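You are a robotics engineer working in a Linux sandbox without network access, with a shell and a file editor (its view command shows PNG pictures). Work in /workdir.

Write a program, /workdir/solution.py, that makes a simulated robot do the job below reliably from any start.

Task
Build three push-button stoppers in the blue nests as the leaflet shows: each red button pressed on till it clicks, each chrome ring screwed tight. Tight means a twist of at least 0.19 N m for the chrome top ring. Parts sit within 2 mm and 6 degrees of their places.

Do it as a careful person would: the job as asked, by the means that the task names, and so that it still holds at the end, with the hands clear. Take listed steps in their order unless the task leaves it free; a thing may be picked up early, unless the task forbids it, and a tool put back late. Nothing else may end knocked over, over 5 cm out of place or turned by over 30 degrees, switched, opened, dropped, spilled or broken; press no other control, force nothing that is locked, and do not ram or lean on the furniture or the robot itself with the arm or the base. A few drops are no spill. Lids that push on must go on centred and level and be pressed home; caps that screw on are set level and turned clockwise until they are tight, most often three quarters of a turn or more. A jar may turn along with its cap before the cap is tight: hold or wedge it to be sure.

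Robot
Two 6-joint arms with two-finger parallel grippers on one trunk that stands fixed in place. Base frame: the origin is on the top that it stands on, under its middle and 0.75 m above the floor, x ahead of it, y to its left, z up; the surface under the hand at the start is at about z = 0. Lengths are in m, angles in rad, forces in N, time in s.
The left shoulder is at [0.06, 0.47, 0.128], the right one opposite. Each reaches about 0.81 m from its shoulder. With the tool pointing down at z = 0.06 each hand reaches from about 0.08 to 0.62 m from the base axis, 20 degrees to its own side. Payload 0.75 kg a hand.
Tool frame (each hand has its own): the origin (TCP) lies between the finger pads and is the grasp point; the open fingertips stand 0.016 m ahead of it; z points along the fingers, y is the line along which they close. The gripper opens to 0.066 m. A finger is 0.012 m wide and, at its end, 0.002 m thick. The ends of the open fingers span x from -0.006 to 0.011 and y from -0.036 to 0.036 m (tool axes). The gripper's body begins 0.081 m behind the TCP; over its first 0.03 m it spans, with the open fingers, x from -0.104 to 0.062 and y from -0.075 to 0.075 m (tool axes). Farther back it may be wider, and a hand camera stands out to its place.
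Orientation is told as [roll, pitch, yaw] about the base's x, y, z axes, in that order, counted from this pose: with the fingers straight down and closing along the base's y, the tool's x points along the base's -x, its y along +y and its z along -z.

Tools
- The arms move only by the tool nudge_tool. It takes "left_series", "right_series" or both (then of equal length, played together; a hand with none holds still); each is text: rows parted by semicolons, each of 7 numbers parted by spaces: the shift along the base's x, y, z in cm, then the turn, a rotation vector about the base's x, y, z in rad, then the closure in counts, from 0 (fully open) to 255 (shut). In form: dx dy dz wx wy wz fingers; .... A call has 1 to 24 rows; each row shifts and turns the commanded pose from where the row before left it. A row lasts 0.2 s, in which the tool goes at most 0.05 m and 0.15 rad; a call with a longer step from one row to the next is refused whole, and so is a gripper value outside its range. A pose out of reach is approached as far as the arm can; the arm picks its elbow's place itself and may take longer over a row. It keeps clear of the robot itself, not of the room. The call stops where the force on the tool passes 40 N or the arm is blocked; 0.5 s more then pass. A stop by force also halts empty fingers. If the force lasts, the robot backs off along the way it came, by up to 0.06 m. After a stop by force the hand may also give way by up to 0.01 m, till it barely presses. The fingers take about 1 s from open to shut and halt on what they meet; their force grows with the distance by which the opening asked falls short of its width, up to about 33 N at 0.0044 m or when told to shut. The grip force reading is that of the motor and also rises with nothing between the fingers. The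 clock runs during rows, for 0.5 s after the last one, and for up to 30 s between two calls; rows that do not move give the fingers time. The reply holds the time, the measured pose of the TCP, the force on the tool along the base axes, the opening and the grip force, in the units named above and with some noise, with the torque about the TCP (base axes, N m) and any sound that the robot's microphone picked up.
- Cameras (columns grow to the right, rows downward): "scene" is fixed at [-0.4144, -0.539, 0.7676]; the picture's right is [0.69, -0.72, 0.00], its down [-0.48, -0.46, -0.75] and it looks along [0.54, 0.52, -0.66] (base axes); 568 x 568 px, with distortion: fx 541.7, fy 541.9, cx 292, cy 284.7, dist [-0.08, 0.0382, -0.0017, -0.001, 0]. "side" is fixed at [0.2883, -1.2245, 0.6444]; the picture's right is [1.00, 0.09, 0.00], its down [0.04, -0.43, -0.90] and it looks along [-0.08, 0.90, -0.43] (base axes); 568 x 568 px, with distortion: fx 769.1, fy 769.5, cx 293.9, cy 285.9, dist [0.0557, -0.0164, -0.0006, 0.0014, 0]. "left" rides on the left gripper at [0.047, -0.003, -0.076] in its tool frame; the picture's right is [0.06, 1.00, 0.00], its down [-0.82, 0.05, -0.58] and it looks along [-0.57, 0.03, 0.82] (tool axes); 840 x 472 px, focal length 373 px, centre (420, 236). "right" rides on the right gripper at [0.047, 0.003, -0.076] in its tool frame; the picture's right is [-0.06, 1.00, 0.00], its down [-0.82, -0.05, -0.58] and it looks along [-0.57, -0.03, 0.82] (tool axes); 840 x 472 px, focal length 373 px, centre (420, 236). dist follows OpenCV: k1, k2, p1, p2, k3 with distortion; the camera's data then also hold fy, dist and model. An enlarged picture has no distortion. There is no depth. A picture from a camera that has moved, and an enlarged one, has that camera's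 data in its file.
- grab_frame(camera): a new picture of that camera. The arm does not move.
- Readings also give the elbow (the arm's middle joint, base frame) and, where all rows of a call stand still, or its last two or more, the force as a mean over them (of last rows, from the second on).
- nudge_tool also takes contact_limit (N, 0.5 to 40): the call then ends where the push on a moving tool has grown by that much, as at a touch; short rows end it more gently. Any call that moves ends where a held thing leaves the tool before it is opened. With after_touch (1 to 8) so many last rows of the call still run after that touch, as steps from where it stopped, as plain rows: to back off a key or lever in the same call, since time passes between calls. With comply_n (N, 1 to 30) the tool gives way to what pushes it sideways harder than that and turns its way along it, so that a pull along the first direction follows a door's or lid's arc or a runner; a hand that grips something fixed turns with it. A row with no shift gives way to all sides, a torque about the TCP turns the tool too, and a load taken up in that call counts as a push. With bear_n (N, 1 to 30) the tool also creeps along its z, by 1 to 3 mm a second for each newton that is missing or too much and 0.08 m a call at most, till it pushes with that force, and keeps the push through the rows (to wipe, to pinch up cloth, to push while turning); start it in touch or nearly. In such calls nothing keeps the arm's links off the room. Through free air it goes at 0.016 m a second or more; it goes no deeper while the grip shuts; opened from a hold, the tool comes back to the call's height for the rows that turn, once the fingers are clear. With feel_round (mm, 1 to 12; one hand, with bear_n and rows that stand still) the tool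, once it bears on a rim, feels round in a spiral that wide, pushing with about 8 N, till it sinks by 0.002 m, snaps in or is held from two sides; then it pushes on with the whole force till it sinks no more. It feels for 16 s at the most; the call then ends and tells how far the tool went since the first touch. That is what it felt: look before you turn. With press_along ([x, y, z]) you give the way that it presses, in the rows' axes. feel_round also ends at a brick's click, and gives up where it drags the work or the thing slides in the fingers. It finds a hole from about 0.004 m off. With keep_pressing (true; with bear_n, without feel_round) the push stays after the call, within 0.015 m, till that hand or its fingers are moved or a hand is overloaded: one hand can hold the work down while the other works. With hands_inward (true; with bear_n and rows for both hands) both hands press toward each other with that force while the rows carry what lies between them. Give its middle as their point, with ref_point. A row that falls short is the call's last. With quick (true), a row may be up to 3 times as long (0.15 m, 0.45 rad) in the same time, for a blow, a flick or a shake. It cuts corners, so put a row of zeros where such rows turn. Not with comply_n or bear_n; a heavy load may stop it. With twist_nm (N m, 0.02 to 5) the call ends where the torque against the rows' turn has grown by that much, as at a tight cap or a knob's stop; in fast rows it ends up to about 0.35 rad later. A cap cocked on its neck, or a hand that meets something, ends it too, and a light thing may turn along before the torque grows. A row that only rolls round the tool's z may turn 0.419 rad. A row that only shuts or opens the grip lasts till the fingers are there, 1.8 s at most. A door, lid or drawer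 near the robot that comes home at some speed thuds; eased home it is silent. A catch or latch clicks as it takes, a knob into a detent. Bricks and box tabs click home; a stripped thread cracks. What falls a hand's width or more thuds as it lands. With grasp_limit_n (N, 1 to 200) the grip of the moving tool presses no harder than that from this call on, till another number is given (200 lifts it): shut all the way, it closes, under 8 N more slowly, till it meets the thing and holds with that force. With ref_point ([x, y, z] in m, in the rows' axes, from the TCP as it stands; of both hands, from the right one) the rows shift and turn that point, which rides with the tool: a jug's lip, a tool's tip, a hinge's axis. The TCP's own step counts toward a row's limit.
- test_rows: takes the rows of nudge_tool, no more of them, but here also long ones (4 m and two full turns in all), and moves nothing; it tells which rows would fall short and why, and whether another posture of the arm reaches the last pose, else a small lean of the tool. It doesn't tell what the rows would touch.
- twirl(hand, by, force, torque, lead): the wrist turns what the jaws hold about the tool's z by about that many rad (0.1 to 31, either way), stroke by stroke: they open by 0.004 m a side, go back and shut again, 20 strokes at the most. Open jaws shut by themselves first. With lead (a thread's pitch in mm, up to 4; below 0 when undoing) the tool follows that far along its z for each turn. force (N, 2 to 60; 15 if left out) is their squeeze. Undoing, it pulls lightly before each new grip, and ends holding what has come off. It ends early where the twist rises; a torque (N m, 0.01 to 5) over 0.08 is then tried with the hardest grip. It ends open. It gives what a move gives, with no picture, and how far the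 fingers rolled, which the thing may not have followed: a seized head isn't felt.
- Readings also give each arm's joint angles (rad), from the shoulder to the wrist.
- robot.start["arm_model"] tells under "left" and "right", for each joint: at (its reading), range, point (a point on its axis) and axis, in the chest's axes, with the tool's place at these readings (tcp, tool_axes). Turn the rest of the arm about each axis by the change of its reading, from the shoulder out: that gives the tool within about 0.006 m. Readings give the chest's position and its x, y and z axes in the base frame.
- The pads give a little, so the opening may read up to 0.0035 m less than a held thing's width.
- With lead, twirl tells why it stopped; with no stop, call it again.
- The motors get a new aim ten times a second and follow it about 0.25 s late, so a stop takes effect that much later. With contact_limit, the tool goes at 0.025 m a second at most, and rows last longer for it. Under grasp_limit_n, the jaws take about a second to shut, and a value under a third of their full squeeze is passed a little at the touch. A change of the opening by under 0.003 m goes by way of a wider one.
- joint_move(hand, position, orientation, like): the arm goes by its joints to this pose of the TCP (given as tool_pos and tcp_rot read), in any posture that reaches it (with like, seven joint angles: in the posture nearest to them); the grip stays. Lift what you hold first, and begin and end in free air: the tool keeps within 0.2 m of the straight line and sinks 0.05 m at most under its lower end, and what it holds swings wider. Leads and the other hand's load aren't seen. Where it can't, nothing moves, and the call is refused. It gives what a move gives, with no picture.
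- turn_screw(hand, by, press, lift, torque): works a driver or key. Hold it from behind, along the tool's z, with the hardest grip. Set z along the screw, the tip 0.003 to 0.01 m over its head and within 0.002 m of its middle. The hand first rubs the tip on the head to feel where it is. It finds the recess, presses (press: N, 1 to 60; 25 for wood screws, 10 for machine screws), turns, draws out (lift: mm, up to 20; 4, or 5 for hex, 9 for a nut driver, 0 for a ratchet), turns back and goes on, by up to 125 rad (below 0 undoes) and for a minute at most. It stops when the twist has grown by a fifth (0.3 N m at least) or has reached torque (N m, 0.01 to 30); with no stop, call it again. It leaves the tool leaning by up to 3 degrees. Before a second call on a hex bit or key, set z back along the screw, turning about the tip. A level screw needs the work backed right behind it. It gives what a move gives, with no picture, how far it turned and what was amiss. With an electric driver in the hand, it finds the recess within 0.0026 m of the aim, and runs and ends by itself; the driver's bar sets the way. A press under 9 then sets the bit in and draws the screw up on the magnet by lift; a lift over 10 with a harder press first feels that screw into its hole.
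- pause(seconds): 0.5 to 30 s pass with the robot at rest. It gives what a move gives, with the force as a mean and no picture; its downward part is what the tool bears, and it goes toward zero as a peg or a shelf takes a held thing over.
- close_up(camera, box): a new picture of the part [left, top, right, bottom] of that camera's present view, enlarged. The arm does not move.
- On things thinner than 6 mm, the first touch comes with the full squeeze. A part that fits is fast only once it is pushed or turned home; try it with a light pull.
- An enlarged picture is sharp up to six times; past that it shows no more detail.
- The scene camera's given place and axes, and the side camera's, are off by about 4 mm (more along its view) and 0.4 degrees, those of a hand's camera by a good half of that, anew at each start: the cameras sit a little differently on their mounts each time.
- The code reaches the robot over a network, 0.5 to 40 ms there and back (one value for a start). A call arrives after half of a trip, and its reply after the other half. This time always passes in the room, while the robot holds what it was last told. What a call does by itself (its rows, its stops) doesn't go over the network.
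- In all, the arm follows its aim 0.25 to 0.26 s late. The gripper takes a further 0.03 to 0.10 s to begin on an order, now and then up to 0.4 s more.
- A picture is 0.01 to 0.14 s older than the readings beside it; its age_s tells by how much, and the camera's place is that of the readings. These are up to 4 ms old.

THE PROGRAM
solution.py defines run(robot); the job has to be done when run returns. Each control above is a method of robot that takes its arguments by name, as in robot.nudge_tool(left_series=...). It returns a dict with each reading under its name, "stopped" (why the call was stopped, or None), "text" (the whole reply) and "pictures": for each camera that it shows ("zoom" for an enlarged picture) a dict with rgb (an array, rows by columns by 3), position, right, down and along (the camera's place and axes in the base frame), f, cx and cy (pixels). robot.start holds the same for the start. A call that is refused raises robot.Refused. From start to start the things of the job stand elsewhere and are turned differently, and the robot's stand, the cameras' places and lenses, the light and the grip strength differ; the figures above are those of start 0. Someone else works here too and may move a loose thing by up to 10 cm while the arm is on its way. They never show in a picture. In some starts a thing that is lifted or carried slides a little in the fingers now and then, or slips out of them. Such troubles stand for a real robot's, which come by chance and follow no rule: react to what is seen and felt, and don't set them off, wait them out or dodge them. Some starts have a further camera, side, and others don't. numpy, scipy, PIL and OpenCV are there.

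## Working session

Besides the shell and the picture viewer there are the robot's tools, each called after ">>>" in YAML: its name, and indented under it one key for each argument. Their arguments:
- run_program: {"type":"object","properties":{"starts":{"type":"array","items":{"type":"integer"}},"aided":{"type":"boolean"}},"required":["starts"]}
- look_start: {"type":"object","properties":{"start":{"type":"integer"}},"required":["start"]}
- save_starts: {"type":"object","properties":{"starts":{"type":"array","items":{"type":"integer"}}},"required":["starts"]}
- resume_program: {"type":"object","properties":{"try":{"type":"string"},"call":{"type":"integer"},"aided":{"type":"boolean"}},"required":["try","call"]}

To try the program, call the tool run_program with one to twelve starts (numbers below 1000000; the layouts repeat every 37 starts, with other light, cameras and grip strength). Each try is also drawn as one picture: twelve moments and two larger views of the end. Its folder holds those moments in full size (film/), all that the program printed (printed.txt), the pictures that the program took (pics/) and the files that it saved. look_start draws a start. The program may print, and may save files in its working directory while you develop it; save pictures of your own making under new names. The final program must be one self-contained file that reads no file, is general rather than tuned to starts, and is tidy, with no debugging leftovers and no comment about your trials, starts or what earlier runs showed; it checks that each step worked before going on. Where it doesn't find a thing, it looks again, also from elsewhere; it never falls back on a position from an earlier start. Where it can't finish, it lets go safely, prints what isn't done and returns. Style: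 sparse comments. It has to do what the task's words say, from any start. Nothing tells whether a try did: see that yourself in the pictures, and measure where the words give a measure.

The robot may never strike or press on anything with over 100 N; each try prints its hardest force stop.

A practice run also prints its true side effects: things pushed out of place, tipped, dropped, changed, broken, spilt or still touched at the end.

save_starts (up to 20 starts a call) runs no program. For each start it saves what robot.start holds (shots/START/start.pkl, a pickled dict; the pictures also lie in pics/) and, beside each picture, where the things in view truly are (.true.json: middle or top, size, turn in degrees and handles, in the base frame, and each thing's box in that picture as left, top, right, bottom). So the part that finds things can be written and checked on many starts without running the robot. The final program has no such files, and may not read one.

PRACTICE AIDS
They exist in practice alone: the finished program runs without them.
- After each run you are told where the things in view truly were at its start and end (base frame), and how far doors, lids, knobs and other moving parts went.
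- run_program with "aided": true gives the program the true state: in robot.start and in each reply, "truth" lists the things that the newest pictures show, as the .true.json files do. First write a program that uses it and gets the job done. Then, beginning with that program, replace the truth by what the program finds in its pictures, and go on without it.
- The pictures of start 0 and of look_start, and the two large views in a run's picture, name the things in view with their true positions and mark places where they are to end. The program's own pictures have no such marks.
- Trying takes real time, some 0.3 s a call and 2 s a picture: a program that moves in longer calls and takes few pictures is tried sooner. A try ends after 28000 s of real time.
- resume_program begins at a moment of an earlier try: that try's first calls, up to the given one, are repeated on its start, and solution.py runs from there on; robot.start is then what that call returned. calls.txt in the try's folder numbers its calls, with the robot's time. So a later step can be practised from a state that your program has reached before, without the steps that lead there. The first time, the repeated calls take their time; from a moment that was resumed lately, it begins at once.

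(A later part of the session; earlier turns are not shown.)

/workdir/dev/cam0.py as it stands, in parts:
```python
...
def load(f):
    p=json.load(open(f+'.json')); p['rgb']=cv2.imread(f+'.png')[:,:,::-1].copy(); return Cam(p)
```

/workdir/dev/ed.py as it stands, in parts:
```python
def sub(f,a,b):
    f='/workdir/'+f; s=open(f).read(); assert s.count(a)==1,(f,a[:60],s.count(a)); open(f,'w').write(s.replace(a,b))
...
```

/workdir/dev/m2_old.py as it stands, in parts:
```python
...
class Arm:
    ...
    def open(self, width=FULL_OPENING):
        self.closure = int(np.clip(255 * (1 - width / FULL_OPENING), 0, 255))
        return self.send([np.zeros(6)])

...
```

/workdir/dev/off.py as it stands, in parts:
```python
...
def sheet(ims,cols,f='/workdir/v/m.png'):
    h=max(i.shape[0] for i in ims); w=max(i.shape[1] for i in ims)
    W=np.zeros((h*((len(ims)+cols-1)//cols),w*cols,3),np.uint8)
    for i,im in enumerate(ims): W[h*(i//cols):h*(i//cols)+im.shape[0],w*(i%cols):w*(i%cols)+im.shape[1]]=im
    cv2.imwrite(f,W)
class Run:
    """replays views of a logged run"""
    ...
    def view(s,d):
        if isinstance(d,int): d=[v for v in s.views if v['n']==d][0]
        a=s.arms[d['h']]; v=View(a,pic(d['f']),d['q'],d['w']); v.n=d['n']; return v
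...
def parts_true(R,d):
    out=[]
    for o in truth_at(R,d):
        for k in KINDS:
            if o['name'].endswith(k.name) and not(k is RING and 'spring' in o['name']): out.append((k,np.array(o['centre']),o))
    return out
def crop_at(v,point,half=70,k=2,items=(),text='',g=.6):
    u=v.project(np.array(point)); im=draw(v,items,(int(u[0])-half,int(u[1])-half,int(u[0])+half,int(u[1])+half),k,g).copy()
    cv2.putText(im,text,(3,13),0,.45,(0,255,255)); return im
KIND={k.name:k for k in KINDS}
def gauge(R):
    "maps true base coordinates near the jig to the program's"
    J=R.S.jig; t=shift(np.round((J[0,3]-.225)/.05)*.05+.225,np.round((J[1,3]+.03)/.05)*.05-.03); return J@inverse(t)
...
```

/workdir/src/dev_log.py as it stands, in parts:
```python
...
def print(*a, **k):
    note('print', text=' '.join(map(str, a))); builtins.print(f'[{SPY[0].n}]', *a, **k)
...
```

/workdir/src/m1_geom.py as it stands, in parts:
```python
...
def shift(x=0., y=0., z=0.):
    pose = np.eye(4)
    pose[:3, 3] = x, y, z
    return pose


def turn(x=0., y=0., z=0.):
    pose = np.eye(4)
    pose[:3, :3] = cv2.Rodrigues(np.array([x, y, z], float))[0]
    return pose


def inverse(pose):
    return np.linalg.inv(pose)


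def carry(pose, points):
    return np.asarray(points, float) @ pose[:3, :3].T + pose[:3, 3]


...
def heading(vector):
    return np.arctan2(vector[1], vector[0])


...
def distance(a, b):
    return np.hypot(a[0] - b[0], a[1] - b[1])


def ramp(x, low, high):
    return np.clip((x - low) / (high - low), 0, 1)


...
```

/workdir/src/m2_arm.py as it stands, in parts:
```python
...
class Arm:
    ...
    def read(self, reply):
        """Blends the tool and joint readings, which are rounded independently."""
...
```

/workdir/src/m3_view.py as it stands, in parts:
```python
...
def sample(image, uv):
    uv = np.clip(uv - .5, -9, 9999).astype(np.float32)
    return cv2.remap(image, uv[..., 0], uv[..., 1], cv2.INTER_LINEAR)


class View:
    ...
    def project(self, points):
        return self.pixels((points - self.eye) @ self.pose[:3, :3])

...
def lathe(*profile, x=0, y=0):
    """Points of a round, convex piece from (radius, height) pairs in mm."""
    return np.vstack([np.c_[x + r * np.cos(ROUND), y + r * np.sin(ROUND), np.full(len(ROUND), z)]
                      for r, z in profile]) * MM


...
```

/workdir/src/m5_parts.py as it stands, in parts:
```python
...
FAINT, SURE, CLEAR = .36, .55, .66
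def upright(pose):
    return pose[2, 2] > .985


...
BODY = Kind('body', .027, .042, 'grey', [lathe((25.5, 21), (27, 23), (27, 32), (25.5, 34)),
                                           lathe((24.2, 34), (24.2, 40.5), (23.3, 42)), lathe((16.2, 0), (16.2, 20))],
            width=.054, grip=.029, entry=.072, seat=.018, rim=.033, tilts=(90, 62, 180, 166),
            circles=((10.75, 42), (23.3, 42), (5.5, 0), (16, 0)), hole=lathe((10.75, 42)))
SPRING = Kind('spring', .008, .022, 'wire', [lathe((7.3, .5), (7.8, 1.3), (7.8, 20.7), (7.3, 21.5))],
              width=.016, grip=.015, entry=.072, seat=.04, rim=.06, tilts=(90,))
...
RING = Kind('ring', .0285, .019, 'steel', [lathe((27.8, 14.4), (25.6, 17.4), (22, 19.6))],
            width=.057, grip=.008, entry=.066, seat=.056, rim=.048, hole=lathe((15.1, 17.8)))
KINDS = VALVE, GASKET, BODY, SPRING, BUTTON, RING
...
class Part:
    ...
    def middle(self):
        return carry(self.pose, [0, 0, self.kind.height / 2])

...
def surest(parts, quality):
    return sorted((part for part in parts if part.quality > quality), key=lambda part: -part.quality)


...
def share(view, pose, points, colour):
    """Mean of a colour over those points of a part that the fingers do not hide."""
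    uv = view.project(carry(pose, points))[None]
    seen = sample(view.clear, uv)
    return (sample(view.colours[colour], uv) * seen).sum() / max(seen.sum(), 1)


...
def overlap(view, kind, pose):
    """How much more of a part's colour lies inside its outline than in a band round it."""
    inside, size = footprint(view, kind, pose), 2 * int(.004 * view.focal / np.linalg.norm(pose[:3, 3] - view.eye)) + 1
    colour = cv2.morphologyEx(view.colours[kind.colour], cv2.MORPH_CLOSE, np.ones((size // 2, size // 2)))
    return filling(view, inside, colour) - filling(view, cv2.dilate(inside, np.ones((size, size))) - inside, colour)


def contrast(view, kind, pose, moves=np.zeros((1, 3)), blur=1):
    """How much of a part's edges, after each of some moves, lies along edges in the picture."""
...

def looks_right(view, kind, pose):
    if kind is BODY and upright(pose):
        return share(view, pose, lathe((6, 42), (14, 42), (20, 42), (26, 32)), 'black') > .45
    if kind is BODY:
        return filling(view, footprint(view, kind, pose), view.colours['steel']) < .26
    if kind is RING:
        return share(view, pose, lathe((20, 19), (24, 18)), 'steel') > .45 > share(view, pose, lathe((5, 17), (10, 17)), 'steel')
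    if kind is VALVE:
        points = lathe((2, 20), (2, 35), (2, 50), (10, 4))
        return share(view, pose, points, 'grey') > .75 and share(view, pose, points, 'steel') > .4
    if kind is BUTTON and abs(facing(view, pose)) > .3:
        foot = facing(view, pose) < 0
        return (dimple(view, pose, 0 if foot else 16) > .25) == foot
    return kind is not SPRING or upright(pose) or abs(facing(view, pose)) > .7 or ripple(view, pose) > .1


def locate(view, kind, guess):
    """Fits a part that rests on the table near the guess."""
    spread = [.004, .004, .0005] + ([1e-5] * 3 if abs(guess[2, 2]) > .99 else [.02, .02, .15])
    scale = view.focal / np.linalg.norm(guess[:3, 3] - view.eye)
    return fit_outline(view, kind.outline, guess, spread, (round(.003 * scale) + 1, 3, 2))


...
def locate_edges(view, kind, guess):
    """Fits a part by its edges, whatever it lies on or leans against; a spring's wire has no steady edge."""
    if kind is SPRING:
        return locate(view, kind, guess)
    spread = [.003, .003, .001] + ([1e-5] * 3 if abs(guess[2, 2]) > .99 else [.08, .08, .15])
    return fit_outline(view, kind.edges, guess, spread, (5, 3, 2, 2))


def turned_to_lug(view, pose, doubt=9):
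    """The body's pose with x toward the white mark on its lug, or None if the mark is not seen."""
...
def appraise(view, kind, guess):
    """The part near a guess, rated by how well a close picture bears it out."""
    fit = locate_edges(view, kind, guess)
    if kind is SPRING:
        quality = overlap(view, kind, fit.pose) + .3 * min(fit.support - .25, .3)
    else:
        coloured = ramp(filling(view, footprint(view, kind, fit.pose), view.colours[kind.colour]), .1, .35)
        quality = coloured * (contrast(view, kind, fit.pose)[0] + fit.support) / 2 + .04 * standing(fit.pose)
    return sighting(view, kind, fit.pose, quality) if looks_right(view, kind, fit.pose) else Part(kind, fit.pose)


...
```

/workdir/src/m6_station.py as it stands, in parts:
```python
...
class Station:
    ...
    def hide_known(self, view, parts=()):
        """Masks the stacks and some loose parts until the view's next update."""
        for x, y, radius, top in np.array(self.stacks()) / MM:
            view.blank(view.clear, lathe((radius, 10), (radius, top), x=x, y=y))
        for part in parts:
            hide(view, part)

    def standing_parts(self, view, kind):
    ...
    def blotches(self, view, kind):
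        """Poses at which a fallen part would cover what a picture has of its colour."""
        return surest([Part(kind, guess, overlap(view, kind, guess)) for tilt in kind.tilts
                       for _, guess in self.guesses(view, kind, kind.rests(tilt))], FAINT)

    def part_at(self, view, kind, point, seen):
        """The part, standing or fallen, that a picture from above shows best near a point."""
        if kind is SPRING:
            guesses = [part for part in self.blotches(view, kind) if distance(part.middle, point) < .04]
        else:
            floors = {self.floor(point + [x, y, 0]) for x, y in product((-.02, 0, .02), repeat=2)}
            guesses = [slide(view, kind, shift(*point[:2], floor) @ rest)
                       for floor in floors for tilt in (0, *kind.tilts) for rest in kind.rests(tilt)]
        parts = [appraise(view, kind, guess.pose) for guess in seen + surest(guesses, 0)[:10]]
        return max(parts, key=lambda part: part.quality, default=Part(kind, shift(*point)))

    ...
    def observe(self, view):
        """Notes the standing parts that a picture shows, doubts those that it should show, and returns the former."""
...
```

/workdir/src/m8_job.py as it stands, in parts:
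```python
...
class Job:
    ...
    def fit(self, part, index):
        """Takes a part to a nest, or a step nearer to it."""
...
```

View /workdir/v/m.png

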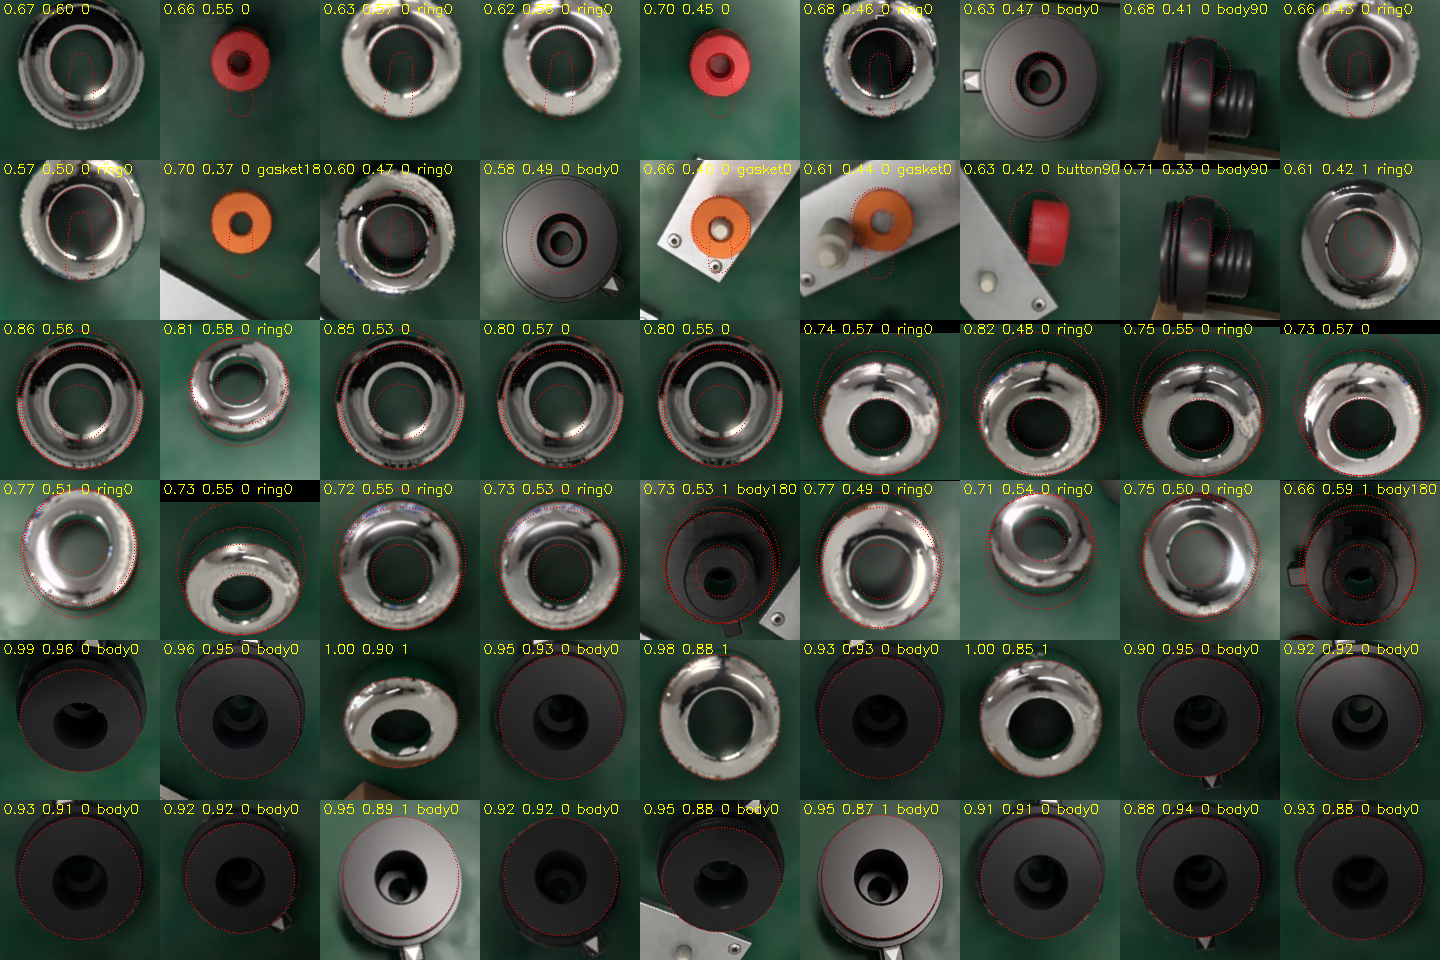

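```bash
cd /workdir; cat > dev/k10.py <<'E'
exec(open('/workdir/dev/off.py').read())
from multiprocessing import Pool
D=[x for x in pickle.load(open('/workdir/dev/stand.pkl','rb')) if x['kind']!='valve' and (x['sup']+x['con'])/2>.55]
D+=[dict(run='023_start111',n=n,kind='ring',pose=shift(.1038,-.333),yes=True,lab=[],redo=1) for n in (812,916,918,1017,1019,1116)]
def work(x):
    v=Run(x['run']).view(x['n']); k=KIND[x['kind']]
    if 'redo' in x: f=locate_edges(v,k,x['pose']); x=dict(x,pose=f.pose,sup=f.support,con=contrast(v,k,f.pose)[0],right=looks_right(v,k,f.pose))
    pts=lathe((19,19),(21,19),(23,18),(25,17)) if k is RING else lathe((14,42),(16,42),(18,42),(20,42))
    inner=lathe((5,17),(10,17))
    return dict(x,**{c:float(share(v,x['pose'],pts,c)) for c in('wire','steel','black','grey')},insteel=float(share(v,x['pose'],inner,'steel')),inwire=float(share(v,x['pose'],inner,'wire')),lug=k is BODY and turned_to_lug(v,x['pose']) is not None)
E=Pool(2).map(work,D); pickle.dump(E,open('/tmp/k10.pkl','wb'))
for k in ('ring','body'):
    for nm,S in (('yes',[x for x in E if x['kind']==k and x['yes']]),('on other',[x for x in E if x['kind']==k and not x['yes'] and any(l.startswith('body' if k=='ring' else 'ring') for l in x['lab'])]),('rest',[x for x in E if x['kind']==k and not x['yes'] and not any(l.startswith(('body','ring')) for l in x['lab'])])):
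        print(k,nm,len(S),'lug',sum(x['lug'] for x in S))
        for c in ('wire','steel','black','grey','insteel','inwire','sup','con'): print('    ',c,np.percentile([x[c]*100 for x in S],[0,2,10,50,90,98,100]))
print([(x['run'],x['n'],x['lab'],round(x['wire'],2),round(x['steel'],2),round(x['grey'],2),round(x['sup'],2),round(float(x['con']),2)) for x in E if x['kind']=='ring' and not x['yes'] and x['wire']>.2])
E
time OMP_NUM_THREADS=1 python3 dev/k10.py
```

```text
ring yes 121 lug 0
     wire [44.  45.6 48.7 60.8 71.1 78.  86.1]
     steel [25.9 41.4 55.2 80.2 93.8 96.2 98.4]
     black [ 1.4  3.8  6.1 18.9 44.2 58.6 73.4]
     grey [ 95.5  96.7  99.3 100.  100.  100.  100. ]
     insteel [ 0.   0.   0.   0.  12.1 53.  61.4]
     inwire [ 0.   0.   0.   0.   5.  11.7 25.1]
     sup [55.6 61.3 67.7 77.2 83.5 93.  97.2]
     con [ 84.6  85.   91.   96.   99.8 100.  100. ]
ring on other 223 lug 0
     wire [ 0.   0.   0.   0.   2.4  9.6 34.7]
     steel [ 0.   0.   0.   0.  45.8 91.1 97.1]
     black [  2.9   8.9  52.1  99.  100.  100.  100. ]
     grey [ 43.1  92.   97.4 100.  100.  100.  100. ]
     insteel [ 0.   0.   0.   0.   4.9 20.2 64.3]
     inwire [ 0.   0.   0.   0.  13.7 42.3 72.4]
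     sup [38.3 55.7 68.4 82.8 91.2 94.6 95.7]
     con [66.8 69.7 75.8 86.7 93.4 95.6 99. ]
ring rest 59 lug 0
     wire [ 0.   0.  47.7 56.  71.1 74.3 75. ]
     steel [ 0.   0.  39.7 75.7 94.6 97.9 99. ]
     black [ 0.9  1.9  5.4 23.5 58.1 96.2 98.6]
     grey [ 80.   82.9  96.2 100.  100.  100.  100. ]
     insteel [ 0.   0.   0.   0.  13.3 53.5 55.9]
     inwire [ 0.   0.   0.   0.  19.2 20.8 51.4]
     sup [36.6 57.9 62.9 76.4 82.9 89.4 90.4]
     con [ 80.4  86.9  89.   94.6 100.  100.  100. ]
body yes 207 lug 196
     wire [0.  0.  0.  0.  1.4 2.7 5.5]
     steel [ 0.   0.   0.   0.  49.3 94.9 98.9]
     black [  1.1   5.1  50.7 100.  100.  100.  100. ]
     grey [100. 100. 100. 100. 100. 100. 100.]
     insteel [ 0.   0.   0.   0.   4.2 33.4 35.7]
     inwire [ 0.   0.   0.   0.  25.8 42.7 82.5]
     sup [56.1 63.  67.1 74.7 82.9 85.8 86.8]
     con [66.6 72.4 77.8 85.  90.  91.3 92.1]
body on other 97 lug 1
     wire [44.4 50.8 54.3 63.3 74.  79.3 80.6]
     steel [35.2 40.9 52.8 74.6 88.9 93.6 94.1]
     black [ 1.8  4.2  6.4 24.3 44.5 58.4 63.3]
     grey [ 91.2  92.3  93.   99.1 100.  100.  100. ]
     insteel [ 0.   0.   2.3  9.9 47.9 68.5 76.7]
     inwire [ 0.   0.1  8.3 16.2 55.7 68.  71.1]
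     sup [34.2 37.4 40.4 46.5 53.6 55.5 58.2]
     con [65.8 68.  69.8 72.9 78.3 82.5 86.8]
body rest 46 lug 1
     wire [44.  46.2 52.9 60.7 65.8 69.4 75.1]
     steel [30.3 39.  41.2 66.5 86.8 89.3 89.9]
     black [ 4.8  5.9  6.9 33.1 49.8 59.1 69.5]
     grey [ 76.8  85.1  86.8  98.  100.  100.  100. ]
     insteel [ 0.   0.   0.   5.9 44.9 59.4 61.7]
     inwire [ 0.   0.   0.  13.7 49.2 55.  58.3]
     sup [36.3 37.3 39.3 46.  55.6 57.6 58.6]
     con [66.1 67.8 69.7 73.6 80.1 85.9 86.4]
[('019_start0', 236, [], 0.55, 0.58, 1.0, np.float64(0.79), 0.93), ('019_start16', 104, [], 0.53, 0.78, 1.0, np.float64(0.9), 1.0), ('019_start19', 101, [], 0.52, 0.78, 1.0, np.float64(0.79), 0.96), ('019_start3', 164, [], 0.51, 0.98, 1.0, np.float64(0.74), 1.0), ('019_start9', 229, [], 0.6, 0.67, 1.0, np.float64(0.73), 0.89), ('020_start1', 659, [], 0.52, 0.79, 1.0, np.float64(0.69), 0.98), ('020_start10', 1081, [], 0.57, 0.69, 1.0, np.float64(0.84), 0.94), ('020_start10', 1285, [], 0.6, 0.83, 1.0, np.float64(0.81), 0.95), ('020_start13', 1173, [], 0.6, 0.76, 1.0, np.float64(0.71), 0.9), ('020_start4', 797, ['body167'], 0.35, 0.63, 0.99, np.float64(0.61), 0.7), ('020_start7', 520, ['body180'], 0.21, 0.42, 1.0, np.float64(0.8), 0.93), ('020_start7', 1159, [], 0.56, 0.66, 1.0, np.float64(0.69), 0.93), ('021_start39', 708, [], 0.62, 0.71, 1.0, np.float64(0.76), 0.95), ('021_start40', 961, [], 0.59, 0.95, 1.0, np.float64(0.76), 1.0), ('021_start41', 876, [], 0.48, 0.99, 1.0, np.float64(0.78), 1.0), ('021_start42', 761, [], 0.61, 0.84, 1.0, np.float64(0.76), 0.95), ('021_start44', 873, [], 0.48, 0.87, 1.0, np.float64(0.83), 0.95), ('021_start45', 701, [], 0.55, 0.94, 1.0, np.float64(0.72), 1.0), ('021_start46', 754, [], 0.58, 0.68, 1.0, np.float64(0.75), 0.91), ('021_start46', 952, [],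 0.59, 0.75, 1.0, np.float64(0.67), 0.87), ('021_start55', 832, [], 0.61, 0.89, 1.0, np.float64(0.71), 0.97), ('022_start82', 707, [], 0.63, 0.92, 1.0, np.float64(0.79), 0.98), ('022_start83', 678, [], 0.51, 0.51, 0.81, np.float64(0.37), 0.8), ('022_start84', 753, [], 0.55, 0.69, 1.0, np.float64(0.82), 0.96), ('022_start86', 1067, [], 0.74, 0.47, 0.96, np.float64(0.58), 0.93), ('022_start86', 1077, [], 0.69, 0.4, 0.96, np.float64(0.61), 0.89), ('022_start86', 1185, [], 0.72, 0.41, 0.97, np.float64(0.65), 0.91), ('022_start86', 1195, [], 0.7, 0.4, 0.96, np.float64(0.59), 0.88), ('022_start86', 1205, [], 0.71, 0.41, 0.96, np.float64(0.62), 0.88), ('022_start86', 1312, [], 0.74, 0.45, 0.97, np.float64(0.63), 0.91), ('022_start86', 1322, [], 0.74, 0.45, 0.97, np.float64(0.61), 0.9), ('022_start86', 668, [], 0.46, 0.86, 1.0, np.float64(0.88), 0.98), ('022_start86', 1069, [], 0.75, 0.33, 1.0, np.float64(0.66), 0.92), ('022_start86', 1182, [], 0.71, 0.39, 0.97, np.float64(0.65), 0.89), ('022_start86', 1309, [], 0.73, 0.63, 0.8, np.float64(0.68), 0.94), ('022_start87', 811, [], 0.63, 0.96, 1.0, np.float64(0.9), 1.0), ('022_start88', 915, [], 0.53, 0.93, 1.0, np.float64(0.85), 1.0), ('022_start89', 810, [], 0.51, 0.86, 1.0, np.float64(0.76), 0.96), ('022_start90', 828, [], 0.53, 0.75, 1.0, np.float64(0.8), 0.99), ('022_start91', 662, [], 0.48, 0.83, 1.0, np.float64(0.81), 0.97), ('022_start92', 848, [], 0.53, 0.95, 1.0, np.float64(0.81), 0.94), ('022_start93', 682, [], 0.56, 0.85, 1.0, np.float64(0.73), 0.94), ('023_start111', 812, [], 0.48, 0.41, 1.0, np.float64(0.78), 0.96), ('023_start111', 918, [], 0.51, 0.55, 1.0, np.float64(0.8), 0.95), ('023_start111', 1019, [], 0.52, 0.56, 1.0, np.float64(0.77), 0.88), ('023_start113', 627, [], 0.63, 0.8, 1.0, np.float64(0.82), 0.93), ('023_start114',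 886, [], 0.6, 0.93, 1.0, np.float64(0.78), 1.0), ('023_start115', 969, [], 0.5, 0.96, 0.99, np.float64(0.75), 0.99), ('023_start116', 808, [], 0.65, 0.8, 1.0, np.float64(0.76), 0.93), ('023_start117', 889, [], 0.61, 0.5, 1.0, np.float64(0.74), 0.98), ('023_start118', 987, [], 0.49, 0.76, 1.0, np.float64(0.77), 0.97), ('023_start119', 756, [], 0.57, 0.95, 1.0, np.float64(0.78), 1.0), ('023_start120', 724, [], 0.57, 0.8, 1.0, np.float64(0.82), 0.93), ('023_start121', 1154, [], 0.53, 0.48, 1.0, np.float64(0.87), 0.96), ('023_start122', 770, [], 0.54, 0.79, 1.0, np.float64(0.7), 0.96), ('023_start122', 750, [], 0.52, 0.78, 1.0, np.float64(0.78), 0.98), ('023_start122', 772, [], 0.52, 0.81, 1.0, np.float64(0.7), 0.95)]
real	1m6.852s
user	1m54.185s
sys	0m12.991s
```

```bash
cd /workdir; cat dev/ed.py; cat > /tmp/e12.py <<'E'
exec(open('/workdir/dev/ed.py').read())
sub(P,"seat=.056, rim=.048, hole=lathe((15.1, 17.8)))","seat=.056, rim=.048, circles=((15.1, 17.8),), hole=lathe((15.1, 17.8)))")
sub(P,'''def looks_right(view, kind, pose):
    if kind is BODY and upright(pose):
        return share(view, pose, lathe((6, 42), (14, 42), (20, 42), (26, 32)), 'black') > .45
''','''def coiling(view, pose):
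    """How well the picture's grain follows the turns of a spring."""
    light, turns = np.log(view.image[..., 1] + 12), lathe(*((7, z) for z in range(1, 22, 2)))
    du, dv = cv2.Sobel(light, -1, 1, 0) / 8, cv2.Sobel(light, -1, 0, 1) / 8
    uv, onward = (view.project(carry(pose @ turn(z=angle), turns)) for angle in (0, .02))
    uu, mixed, vv = sample(cv2.GaussianBlur(np.dstack([du * du, du * dv, dv * dv]), (0, 0), 1), uv[None])[0].T
    bearing = heading((onward - uv).T)
    bias = (uu - vv) * np.cos(2 * bearing) + 2 * mixed * np.sin(2 * bearing)
    along, across = (np.sqrt(np.maximum(uu + vv + sign * bias, 0) / 2) for sign in (1, -1))
    return (ramp(across - along, 0, .03) * sample(view.clear, uv[None])[0]).mean()


def looks_right(view, kind, pose):
    """Checks a part's surface: chrome is mottled, and a body's top is smooth even where glare makes it pale."""
    if kind is BODY and upright(pose):
        black = share(view, pose, lathe((6, 42), (14, 42), (20, 42), (26, 32)), 'black') > .45
        return share(view, pose, lathe((15, 42), (19, 42)), 'wire') < .35 and (black or turned_to_lug(view, pose) is not None)
''')
sub(P,'''        return share(view, pose, lathe((20, 19), (24, 18)), 'steel') > .45 > share(view, pose, lathe((5, 17), (10, 17)), 'steel')
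''','''        hollow = min(share(view, pose, lathe((5, 17), (10, 17)), colour) for colour in ('steel', 'wire')) < .4
        return hollow and share(view, pose, lathe((19, 19), (22, 19), (25, 17)), 'wire') > .3
''')
sub(P,'''        points = lathe((2, 20), (2, 35), (2, 50), (10, 4))
        return share(view, pose, points, 'grey') > .75 and share(view, pose, points, 'steel') > .4
''','''        stem, foot = lathe((2, 20), (2, 35), (2, 50)), lathe((10, 4))
        return share(view, pose, np.r_[stem, foot], 'grey') > .75 and share(view, pose, np.r_[stem, foot, foot, foot], 'steel') > .35
''')
sub(P,"quality = overlap(view, kind, fit.pose) + .3 * min(fit.support - .25, .3)","quality = (min(overlap(view, kind, fit.pose) + .3 * min(fit.support, .55), 1) + coiling(view, fit.pose)) / 2")
sub(P,"view.colours[kind.colour]), .1, .35)","view.colours[kind.colour]), .1, .3)")
sub(S,'''        """Poses at which a fallen part would cover what a picture has of its colour."""
        return surest([Part(kind, guess, overlap(view, kind, guess)) for tilt in kind.tilts
''','''        """Poses at which a part would cover what a picture has of its colour."""
        return surest([Part(kind, guess, overlap(view, kind, guess)) for tilt in (0, *kind.tilts)
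''')
sub(S,'''            guesses = [part for part in self.blotches(view, kind) if distance(part.middle, point) < .04]
''','''            guesses = [replace(part, quality=part.quality + coiling(view, part.pose))
                       for part in self.blotches(view, kind) if distance(part.middle, point) < .04]
''')
E
python3 /tmp/e12.py; cat > dev/k11.py <<'E'
# replay of each run's first survey: recall and false parts
exec(open('/workdir/dev/off.py').read())
from multiprocessing import Pool
def work(name):
    R=Run(name); G=gauge(R); S=R.S
    cal=[i for i,l in enumerate(R.log) if l[:2]==('note','cal')][0]; first=[i for i,l in enumerate(R.log) if l[:2]==('note','fit')][0]
    T={}; hits=[]
    for d in R.views:
        if d['i']<first:
            for k,c,o in parts_true(R,d): T[k.name,round(c[0],2),round(c[1],2)]=(k,carry(G,c))
        if cal<d['i']<first: hits+=[(p.kind.name,p.middle) for p in S.observe(R.view(d))]
    picks=[(l[2]['kind'],l[2]['at']) for l in R.log if l[:2]==('note','fit')]
    true=lambda p:any(k is p.kind and distance(c,p.middle)<.012 for k,c in T.values()) or any(k==p.kind.name and distance(c,p.middle)<.012 for k,c in picks)
    return [(name,p.kind.name,float(p.quality),bool(true(p)),(p.middle[:2]*1e3).round().tolist()) for p in S.loose],len(hits)
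out=Pool(2).map(work,[os.path.basename(d) for p in sys.argv[1].split(',') for d in sorted(glob.glob('/workdir/runs/'+p+'*'))],1)
D=sum([o[0] for o in out],[]); print(len(out)*3,'hits',sum(o[1] for o in out))
for k in KINDS: print(k.name,'sure',sum(x[1]==k.name and x[3] and x[2]>SURE for x in D),'faint',sum(x[1]==k.name and x[3] and x[2]<=SURE for x in D),'false faint',sum(x[1]==k.name and not x[3] and x[2]<=SURE for x in D),'false sure',[(x[0][1:3]+x[0][9:],round(x[2],2),x[4]) for x in D if x[1]==k.name and not x[3] and x[2]>SURE])
E
export OMP_NUM_THREADS=1 OPENBLAS_NUM_THREADS=1; time SRC=/workdir/keep/src_022b python3 dev/k11.py 022,023;  python3 dev/k11.py 022,023
```

```text
def sub(f,a,b):
    f='/workdir/'+f; s=open(f).read(); assert s.count(a)==1,(f,a[:60],s.count(a)); open(f,'w').write(s.replace(a,b))
def between(f,a,b,new):
    f='/workdir/'+f; s=open(f).read(); i=s.index(a); j=s.index(b,i) if b else len(s); open(f,'w').write(s[:i]+new+s[j:])
G,A,V,C,P,S,L,J=['src/m%s.py'%n for n in '1_geom 2_arm 3_view 4_jig 5_parts 6_station 7_plan 8_job'.split()]
72 hits 1194
valve sure 72 faint 0 false faint 0 false sure []
gasket sure 71 faint 0 false faint 1 false sure [('2285', 0.65, [314.0, 228.0]), ('2291', 0.69, [315.0, 225.0]), ('2292', 0.8, [346.0, 205.0]), ('23121', 0.66, [352.0, 392.0])]
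body sure 70 faint 1 false faint 0 false sure []
spring sure 70 faint 1 false faint 45 false sure [('23113', 0.6, [365.0, 322.0]), ('23115', 0.56, [369.0, 368.0])]
button sure 72 faint 0 false faint 0 false sure []
ring sure 68 faint 0 false faint 1 false sure [('23112', 0.82, [553.0, -368.0]), ('23117', 0.65, [140.0, -65.0])]
72 hits 1199
valve sure 72 faint 0 false faint 0 false sure []
gasket sure 71 faint 0 false faint 1 false sure [('2285', 0.65, [314.0, 228.0]), ('2291', 0.69, [315.0, 225.0]), ('2292', 0.8, [346.0, 205.0]), ('23121', 0.66, [352.0, 392.0])]
body sure 71 faint 1 false faint 0 false sure []
spring sure 70 faint 1 false faint 45 false sure [('23113', 0.6, [365.0, 322.0]), ('23115', 0.56, [369.0, 368.0])]
button sure 72 faint 0 false faint 0 false sure []
ring sure 68 faint 0 false faint 1 false sure [('23112', 0.82, [553.0, -368.0]), ('23117', 0.65, [140.0, -65.0])]
real	1m45.413s
user	3m13.292s
sys	0m3.223s
```

```bash
cd /workdir; export OMP_NUM_THREADS=1 OPENBLAS_NUM_THREADS=1; time python3 dev/k2.py 018,019,02 valve,body,spring,ring; cat > dev/k12.py <<'E'
# replays the examine views of runs for some kinds: k12.py prefixes kinds
exec(open('/workdir/dev/off.py').read())
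from multiprocessing import Pool
tl=lambda p: round(np.degrees(np.arccos(p[2,2].clip(-1,1))))
def work(name):
    R=Run(name); G=gauge(R); S=R.S; out=[]
    fits=[(-1,[0,0,0])]+[(i,l[2]['state']['fitted']) for i,l in enumerate(R.log) if l[:2]==('note','fit')]
    ex=[(i,l[2]) for i,l in enumerate(R.log) if l[:2]==('note','examine')]
    use=[(d,[e for i,e in ex if i<d['i']][-1]) for d in R.views if 'part_at' in d['tags']]
    use=[u for u in use if u[1]['kind'] in sys.argv[2].split(',')]
    for d,e in use[::max(len(use)//40,1)]:
        k=KIND[e['kind']]; S.fitted[:]=[f for i,f in fits if i<d['i']][-1]; v=R.view(d); S.hide_known(v)
        seen=[p for p in surest(S.standing_parts(v,k),.45) if distance(p.middle,e['at'])<.035]
        p=S.part_at(v,k,e['at'],seen)
        T=[(carry(G,c),o) for kk,c,o in parts_true(R,d) if kk is k and distance(carry(G,c),e['at'])<.04 and c[2]<.036]
        old=d['tags']['part_at']
        out.append((name[1:3]+'_'+name[9:],d['n'],k.name,'true',[(round(o.get('tilt',0)),round(distance(c,p.middle)*1e3)) for c,o in T],'old',round(old['tilt']),round(old['quality'],2),'new',tl(p.pose),round(float(p.quality),2),len(seen)))
    return out
D=sum(Pool(2).map(work,[os.path.basename(d) for p in sys.argv[1].split(',') for d in sorted(glob.glob('/workdir/runs/'+p+'*'))],1),[])
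for x in D:
    if x[4] or x[7]>.55 or x[10]>.55: print(*x)
print(len(D))
E
time python3 dev/k12.py 022,023 spring,ring
```

```text
valve 200 seen [49.7 70.  78.3 83.5 98.8] app [81.5 86.6 88.9 91.4 96.1] rejected []
body 245 seen [ 0.  55.6 67.4 71.1 89.8] app [  0.   82.4  90.9  96.6 104. ] rejected [('21_46', 396, 0.0, 0.0)]
spring 180 seen [ 0.  22.3 46.5 58.1 76.8] app [69.5 73.9 81.2 83.9 89.5] rejected []
ring 121 seen [ 0.   0.   0.  42.1 67.2] app [74.4 80.9 82.8 85.  90.5] rejected []
22_82 488 spring true [] old 90 0.6 new 90 0.47 0
22_82 490 spring true [] old 90 0.62 new 90 0.47 0
22_82 492 spring true [] old 90 0.56 new 90 0.48 0
22_82 497 spring true [(0, 1)] old 0 0.67 new 0 0.74 1
22_82 502 spring true [(0, 0)] old 90 0.0 new 0 0.71 0
22_82 569 spring true [(0, 1)] old 0 0.65 new 0 0.72 1
22_82 888 ring true [(0, 0)] old 0 0.92 new 0 0.92 1
22_84 937 ring true [(0, 1)] old 0 0.84 new 0 0.84 0
22_85 805 ring true [(0, 1)] old 0 0.89 new 0 0.9 1
22_85 810 ring true [(0, 1)] old 0 0.93 new 0 0.93 1
22_86 963 ring true [] old 0 0.0 new 0 0.8 0
22_86 1067 ring true [] old 0 0.78 new 0 0.78 0
22_86 1072 ring true [] old 0 0.79 new 0 0.81 0
22_86 1077 ring true [] old 0 0.76 new 0 0.79 0
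22_86 1084 ring true [] old 0 0.83 new 0 0.83 0
22_86 1185 ring true [] old 0 0.77 new 0 0.81 0
22_86 1190 ring true [] old 0 0.8 new 0 0.8 0
22_86 1195 ring true [] old 0 0.73 new 0 0.77 0
22_86 1200 ring true [] old 0 0.77 new 0 0.81 0
22_86 1205 ring true [] old 0 0.77 new 0 0.79 0
22_86 1212 ring true [] old 0 0.73 new 0 0.79 0
22_86 1312 ring true [] old 0 0.81 new 0 0.81 0
22_86 1317 ring true [] old 0 0.84 new 0 0.84 0
22_86 1322 ring true [] old 0 0.78 new 0 0.78 0
22_87 413 spring true [(0, 1)] old 0 0.92 new 0 0.89 1
22_88 660 spring true [(0, 0)] old 0 0.63 new 0 0.76 1
22_89 429 spring true [(0, 1)] old 0 0.68 new 0 0.88 1
22_89 439 spring true [(0, 1)] old 0 0.69 new 0 0.88 1
22_89 512 spring true [(0, 1)] old 0 0.69 new 0 0.88 1
22_89 524 spring true [] old 90 0.0 new 0 0.59 0
22_89 539 spring true [(0, 1)] old 90 0.29 new 0 0.62 0
22_89 541 spring true [(0, 1)] old 90 0.0 new 0 0.89 0
22_89 567 spring true [] old 90 0.0 new 0 0.64 0
22_89 606 spring true [] old 90 0.0 new 0 0.58 0
22_89 608 spring true [] old 90 0.0 new 0 0.69 0
22_89 626 spring true [] old 90 0.52 new 0 0.56 0
22_89 628 spring true [] old 90 0.63 new 90 0.45 0
22_89 1008 ring true [(0, 2)] old 0 0.91 new 0 0.91 1
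22_90 433 spring true [(0, 1)] old 0 0.76 new 0 0.87 1
22_92 597 spring true [(90, 1)] old 90 0.75 new 90 0.77 0
22_92 599 spring true [(90, 1)] old 90 0.8 new 90 0.82 0
22_92 756 ring true [(0, 3)] old 0 0.82 new 0 0.82 0
22_92 943 ring true [(0, 2)] old 0 0.95 new 0 0.95 1
23_111 812 ring true [] old 0 0.0 new 0 0.81 0
23_111 916 ring true [] old 0 0.0 new 0 0.77 0
23_111 918 ring true [] old 0 0.0 new 0 0.93 0
23_111 1017 ring true [] old 0 0.0 new 0 0.71 0
23_111 1019 ring true [] old 0 0.0 new 0 0.88 0
23_111 1116 ring true [] old 0 0.0 new 0 0.76 0
23_112 669 spring true [(0, 0)] old 90 0.0 new 0 0.67 0
23_112 686 spring true [] old 90 0.0 new 0 0.57 0
23_112 722 spring true [] old 90 0.56 new 0 0.52 0
23_112 822 spring true [] old 90 0.0 new 0 0.63 0
23_112 894 spring true [] old 90 0.61 new 90 0.49 0
23_112 903 spring true [] old 90 0.0 new 0 0.61 0
23_112 938 spring true [] old 90 0.62 new 90 0.53 0
23_112 952 spring true [(0, 0)] old 90 0.0 new 0 0.68 0
23_112 985 spring true [(0, 18)] old 90 0.0 new 0 0.44 0
23_112 1016 spring true [] old 90 0.57 new 0 0.55 0
23_112 1051 spring true [] old 90 0.65 new 0 0.54 0
23_112 1084 spring true [] old 90 0.58 new 0 0.5 0
23_112 1102 spring true [] old 90 0.64 new 0 0.45 0
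23_112 1412 spring true [] old 90 0.57 new 0 0.56 0
23_112 1444 spring true [] old 90 0.0 new 0 0.57 0
23_112 1470 spring true [] old 90 0.67 new 0 0.51 0
23_112 1531 spring true [] old 90 0.3 new 0 0.58 0
23_112 1609 spring true [] old 90 0.62 new 90 0.49 0
23_112 1644 spring true [] old 90 0.57 new 0 0.55 0
23_112 1784 spring true [] old 90 0.66 new 0 0.6 0
23_112 1816 spring true [] old 90 0.56 new 0 0.56 0
23_113 743 ring true [(0, 2)] old 0 0.9 new 0 0.9 1
23_115 1230 spring true [(0, 1)] old 0 0.83 new 0 0.91 1
23_115 1310 ring true [(0, 1)] old 0 0.84 new 0 0.84 0
23_121 468 spring true [] old 90 0.57 new 90 0.48 0
23_121 477 spring true [(90, 1)] old 90 0.87 new 90 0.8 0
23_121 512 spring true [(90, 2)] old 90 0.73 new 90 0.75 0
23_121 549 spring true [(0, 0)] old 0 0.82 new 0 0.85 1
23_122 516 spring true [] old 90 0.55 new 0 0.58 0
23_122 518 spring true [] old 90 0.6 new 0 0.54 0
23_122 520 spring true [] old 90 0.58 new 90 0.42 0
23_122 524 spring true [(180, 2)] old 0 0.79 new 0 0.87 1
23_122 659 ring true [(0, 2)] old 0 0.87 new 0 0.83 0
23_122 770 ring true [] old 0 0.87 new 0 0.87 1
226
real	1m18.159s
user	2m16.274s
sys	0m4.645s

real	1m27.761s
user	2m35.125s
sys	0m1.360s
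```

```bash
cd /workdir; cat > dev/k13.py <<'E'
exec(open('/workdir/dev/off.py').read())
ims=[]
for name,ns in (('022_start89',(524,567,606,608,626,539,541)),('023_start112',(686,822,903,1016,1412,1444,1531,1784,1816,669,952)),('023_start122',(516,)),('022_start82',(497,502,569))):
    R=Run(name); S=R.S; J=inverse(S.jig)
    fits=[(-1,[0,0,0])]+[(i,l[2]['state']['fitted']) for i,l in enumerate(R.log) if l[:2]==('note','fit')]
    ex=[(i,l[2]) for i,l in enumerate(R.log) if l[:2]==('note','examine')]
    for d in R.views:
        if d['n'] in ns:
            e=[e for i,e in ex if i<d['i']][-1]; S.fitted[:]=[f for i,f in fits if i<d['i']][-1]; v=R.view(d); S.hide_known(v)
            p=S.part_at(v,SPRING,e['at'],[p for p in surest(S.standing_parts(v,SPRING),.45) if distance(p.middle,e['at'])<.035]); f=locate(v,SPRING,p.pose)
            print(name,d['n'],carry(J,p.middle)*1e3,round(float(p.quality),2),'ov',round(float(overlap(v,SPRING,p.pose)),2),'sup',round(f.support,2),'coil',round(float(coiling(v,p.pose)),2))
            ims.append(crop_at(v,p.middle,40,2,[(SPRING.outline,p.pose,(0,0,255))],f"{d['n']} {p.quality:.2f}",1))
sheet(ims,8)
E
python3 dev/k13.py
```

```text
022_start89 524 [-51.2  18.3  20.9] 0.59 ov 0.48 sup 0.19 coil 0.62
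022_start89 539 [ -11.7 -389.4   10.9] 0.62 ov 0.43 sup 0.96 coil 0.64
022_start89 541 [ -11.4 -389.8   10.9] 0.89 ov 0.77 sup 0.79 coil 0.84
022_start89 567 [ 43.2 220.5  17. ] 0.64 ov 0.53 sup 0.29 coil 0.65
022_start89 606 [ 42.5 354.8  17. ] 0.58 ov 0.46 sup 0.39 coil 0.58
022_start89 608 [ 43.4 356.8  17. ] 0.69 ov 0.58 sup 0.47 coil 0.67
022_start89 626 [-53.4 -27.3  21. ] 0.56 ov 0.58 sup 0.21 coil 0.47
023_start112 669 [  36.2 -364.9   17. ] 0.67 ov 0.45 sup 0.6 coil 0.72
023_start112 686 [ 43.8 361.4  17. ] 0.57 ov 0.41 sup 0.34 coil 0.64
023_start112 822 [ 44.  291.3  17. ] 0.63 ov 0.53 sup 0.23 coil 0.65
023_start112 903 [ 44.  220.4  16.9] 0.61 ov 0.5 sup 0.38 coil 0.61
023_start112 952 [  36.2 -364.9   17. ] 0.68 ov 0.44 sup 0.49 coil 0.79
023_start112 1016 [-51.7  18.4  20.9] 0.55 ov 0.48 sup 0.17 coil 0.57
023_start112 1412 [-50.2  -6.1  21. ] 0.56 ov 0.43 sup 0.21 coil 0.6
023_start112 1444 [-50.9  -6.   21. ] 0.57 ov 0.47 sup 0.29 coil 0.61
023_start112 1531 [-53.  -32.2  20.9] 0.58 ov 0.53 sup 0.21 coil 0.59
023_start112 1784 [-50.6  26.2  21. ] 0.6 ov 0.54 sup 0.24 coil 0.65
023_start112 1816 [-53.6  -6.6  21. ] 0.56 ov 0.44 sup 0.25 coil 0.6
023_start122 516 [-52.1 -32.7  21. ] 0.58 ov 0.51 sup 0.24 coil 0.56
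022_start82 497 [  24.5 -246.    17.1] 0.74 ov 0.58 sup 0.59 coil 0.72
022_start82 502 [  24.3 -246.    17. ] 0.71 ov 0.58 sup 0.46 coil 0.7
022_start82 569 [  24.6 -245.8   17.1] 0.72 ov 0.56 sup 0.59 coil 0.71
```

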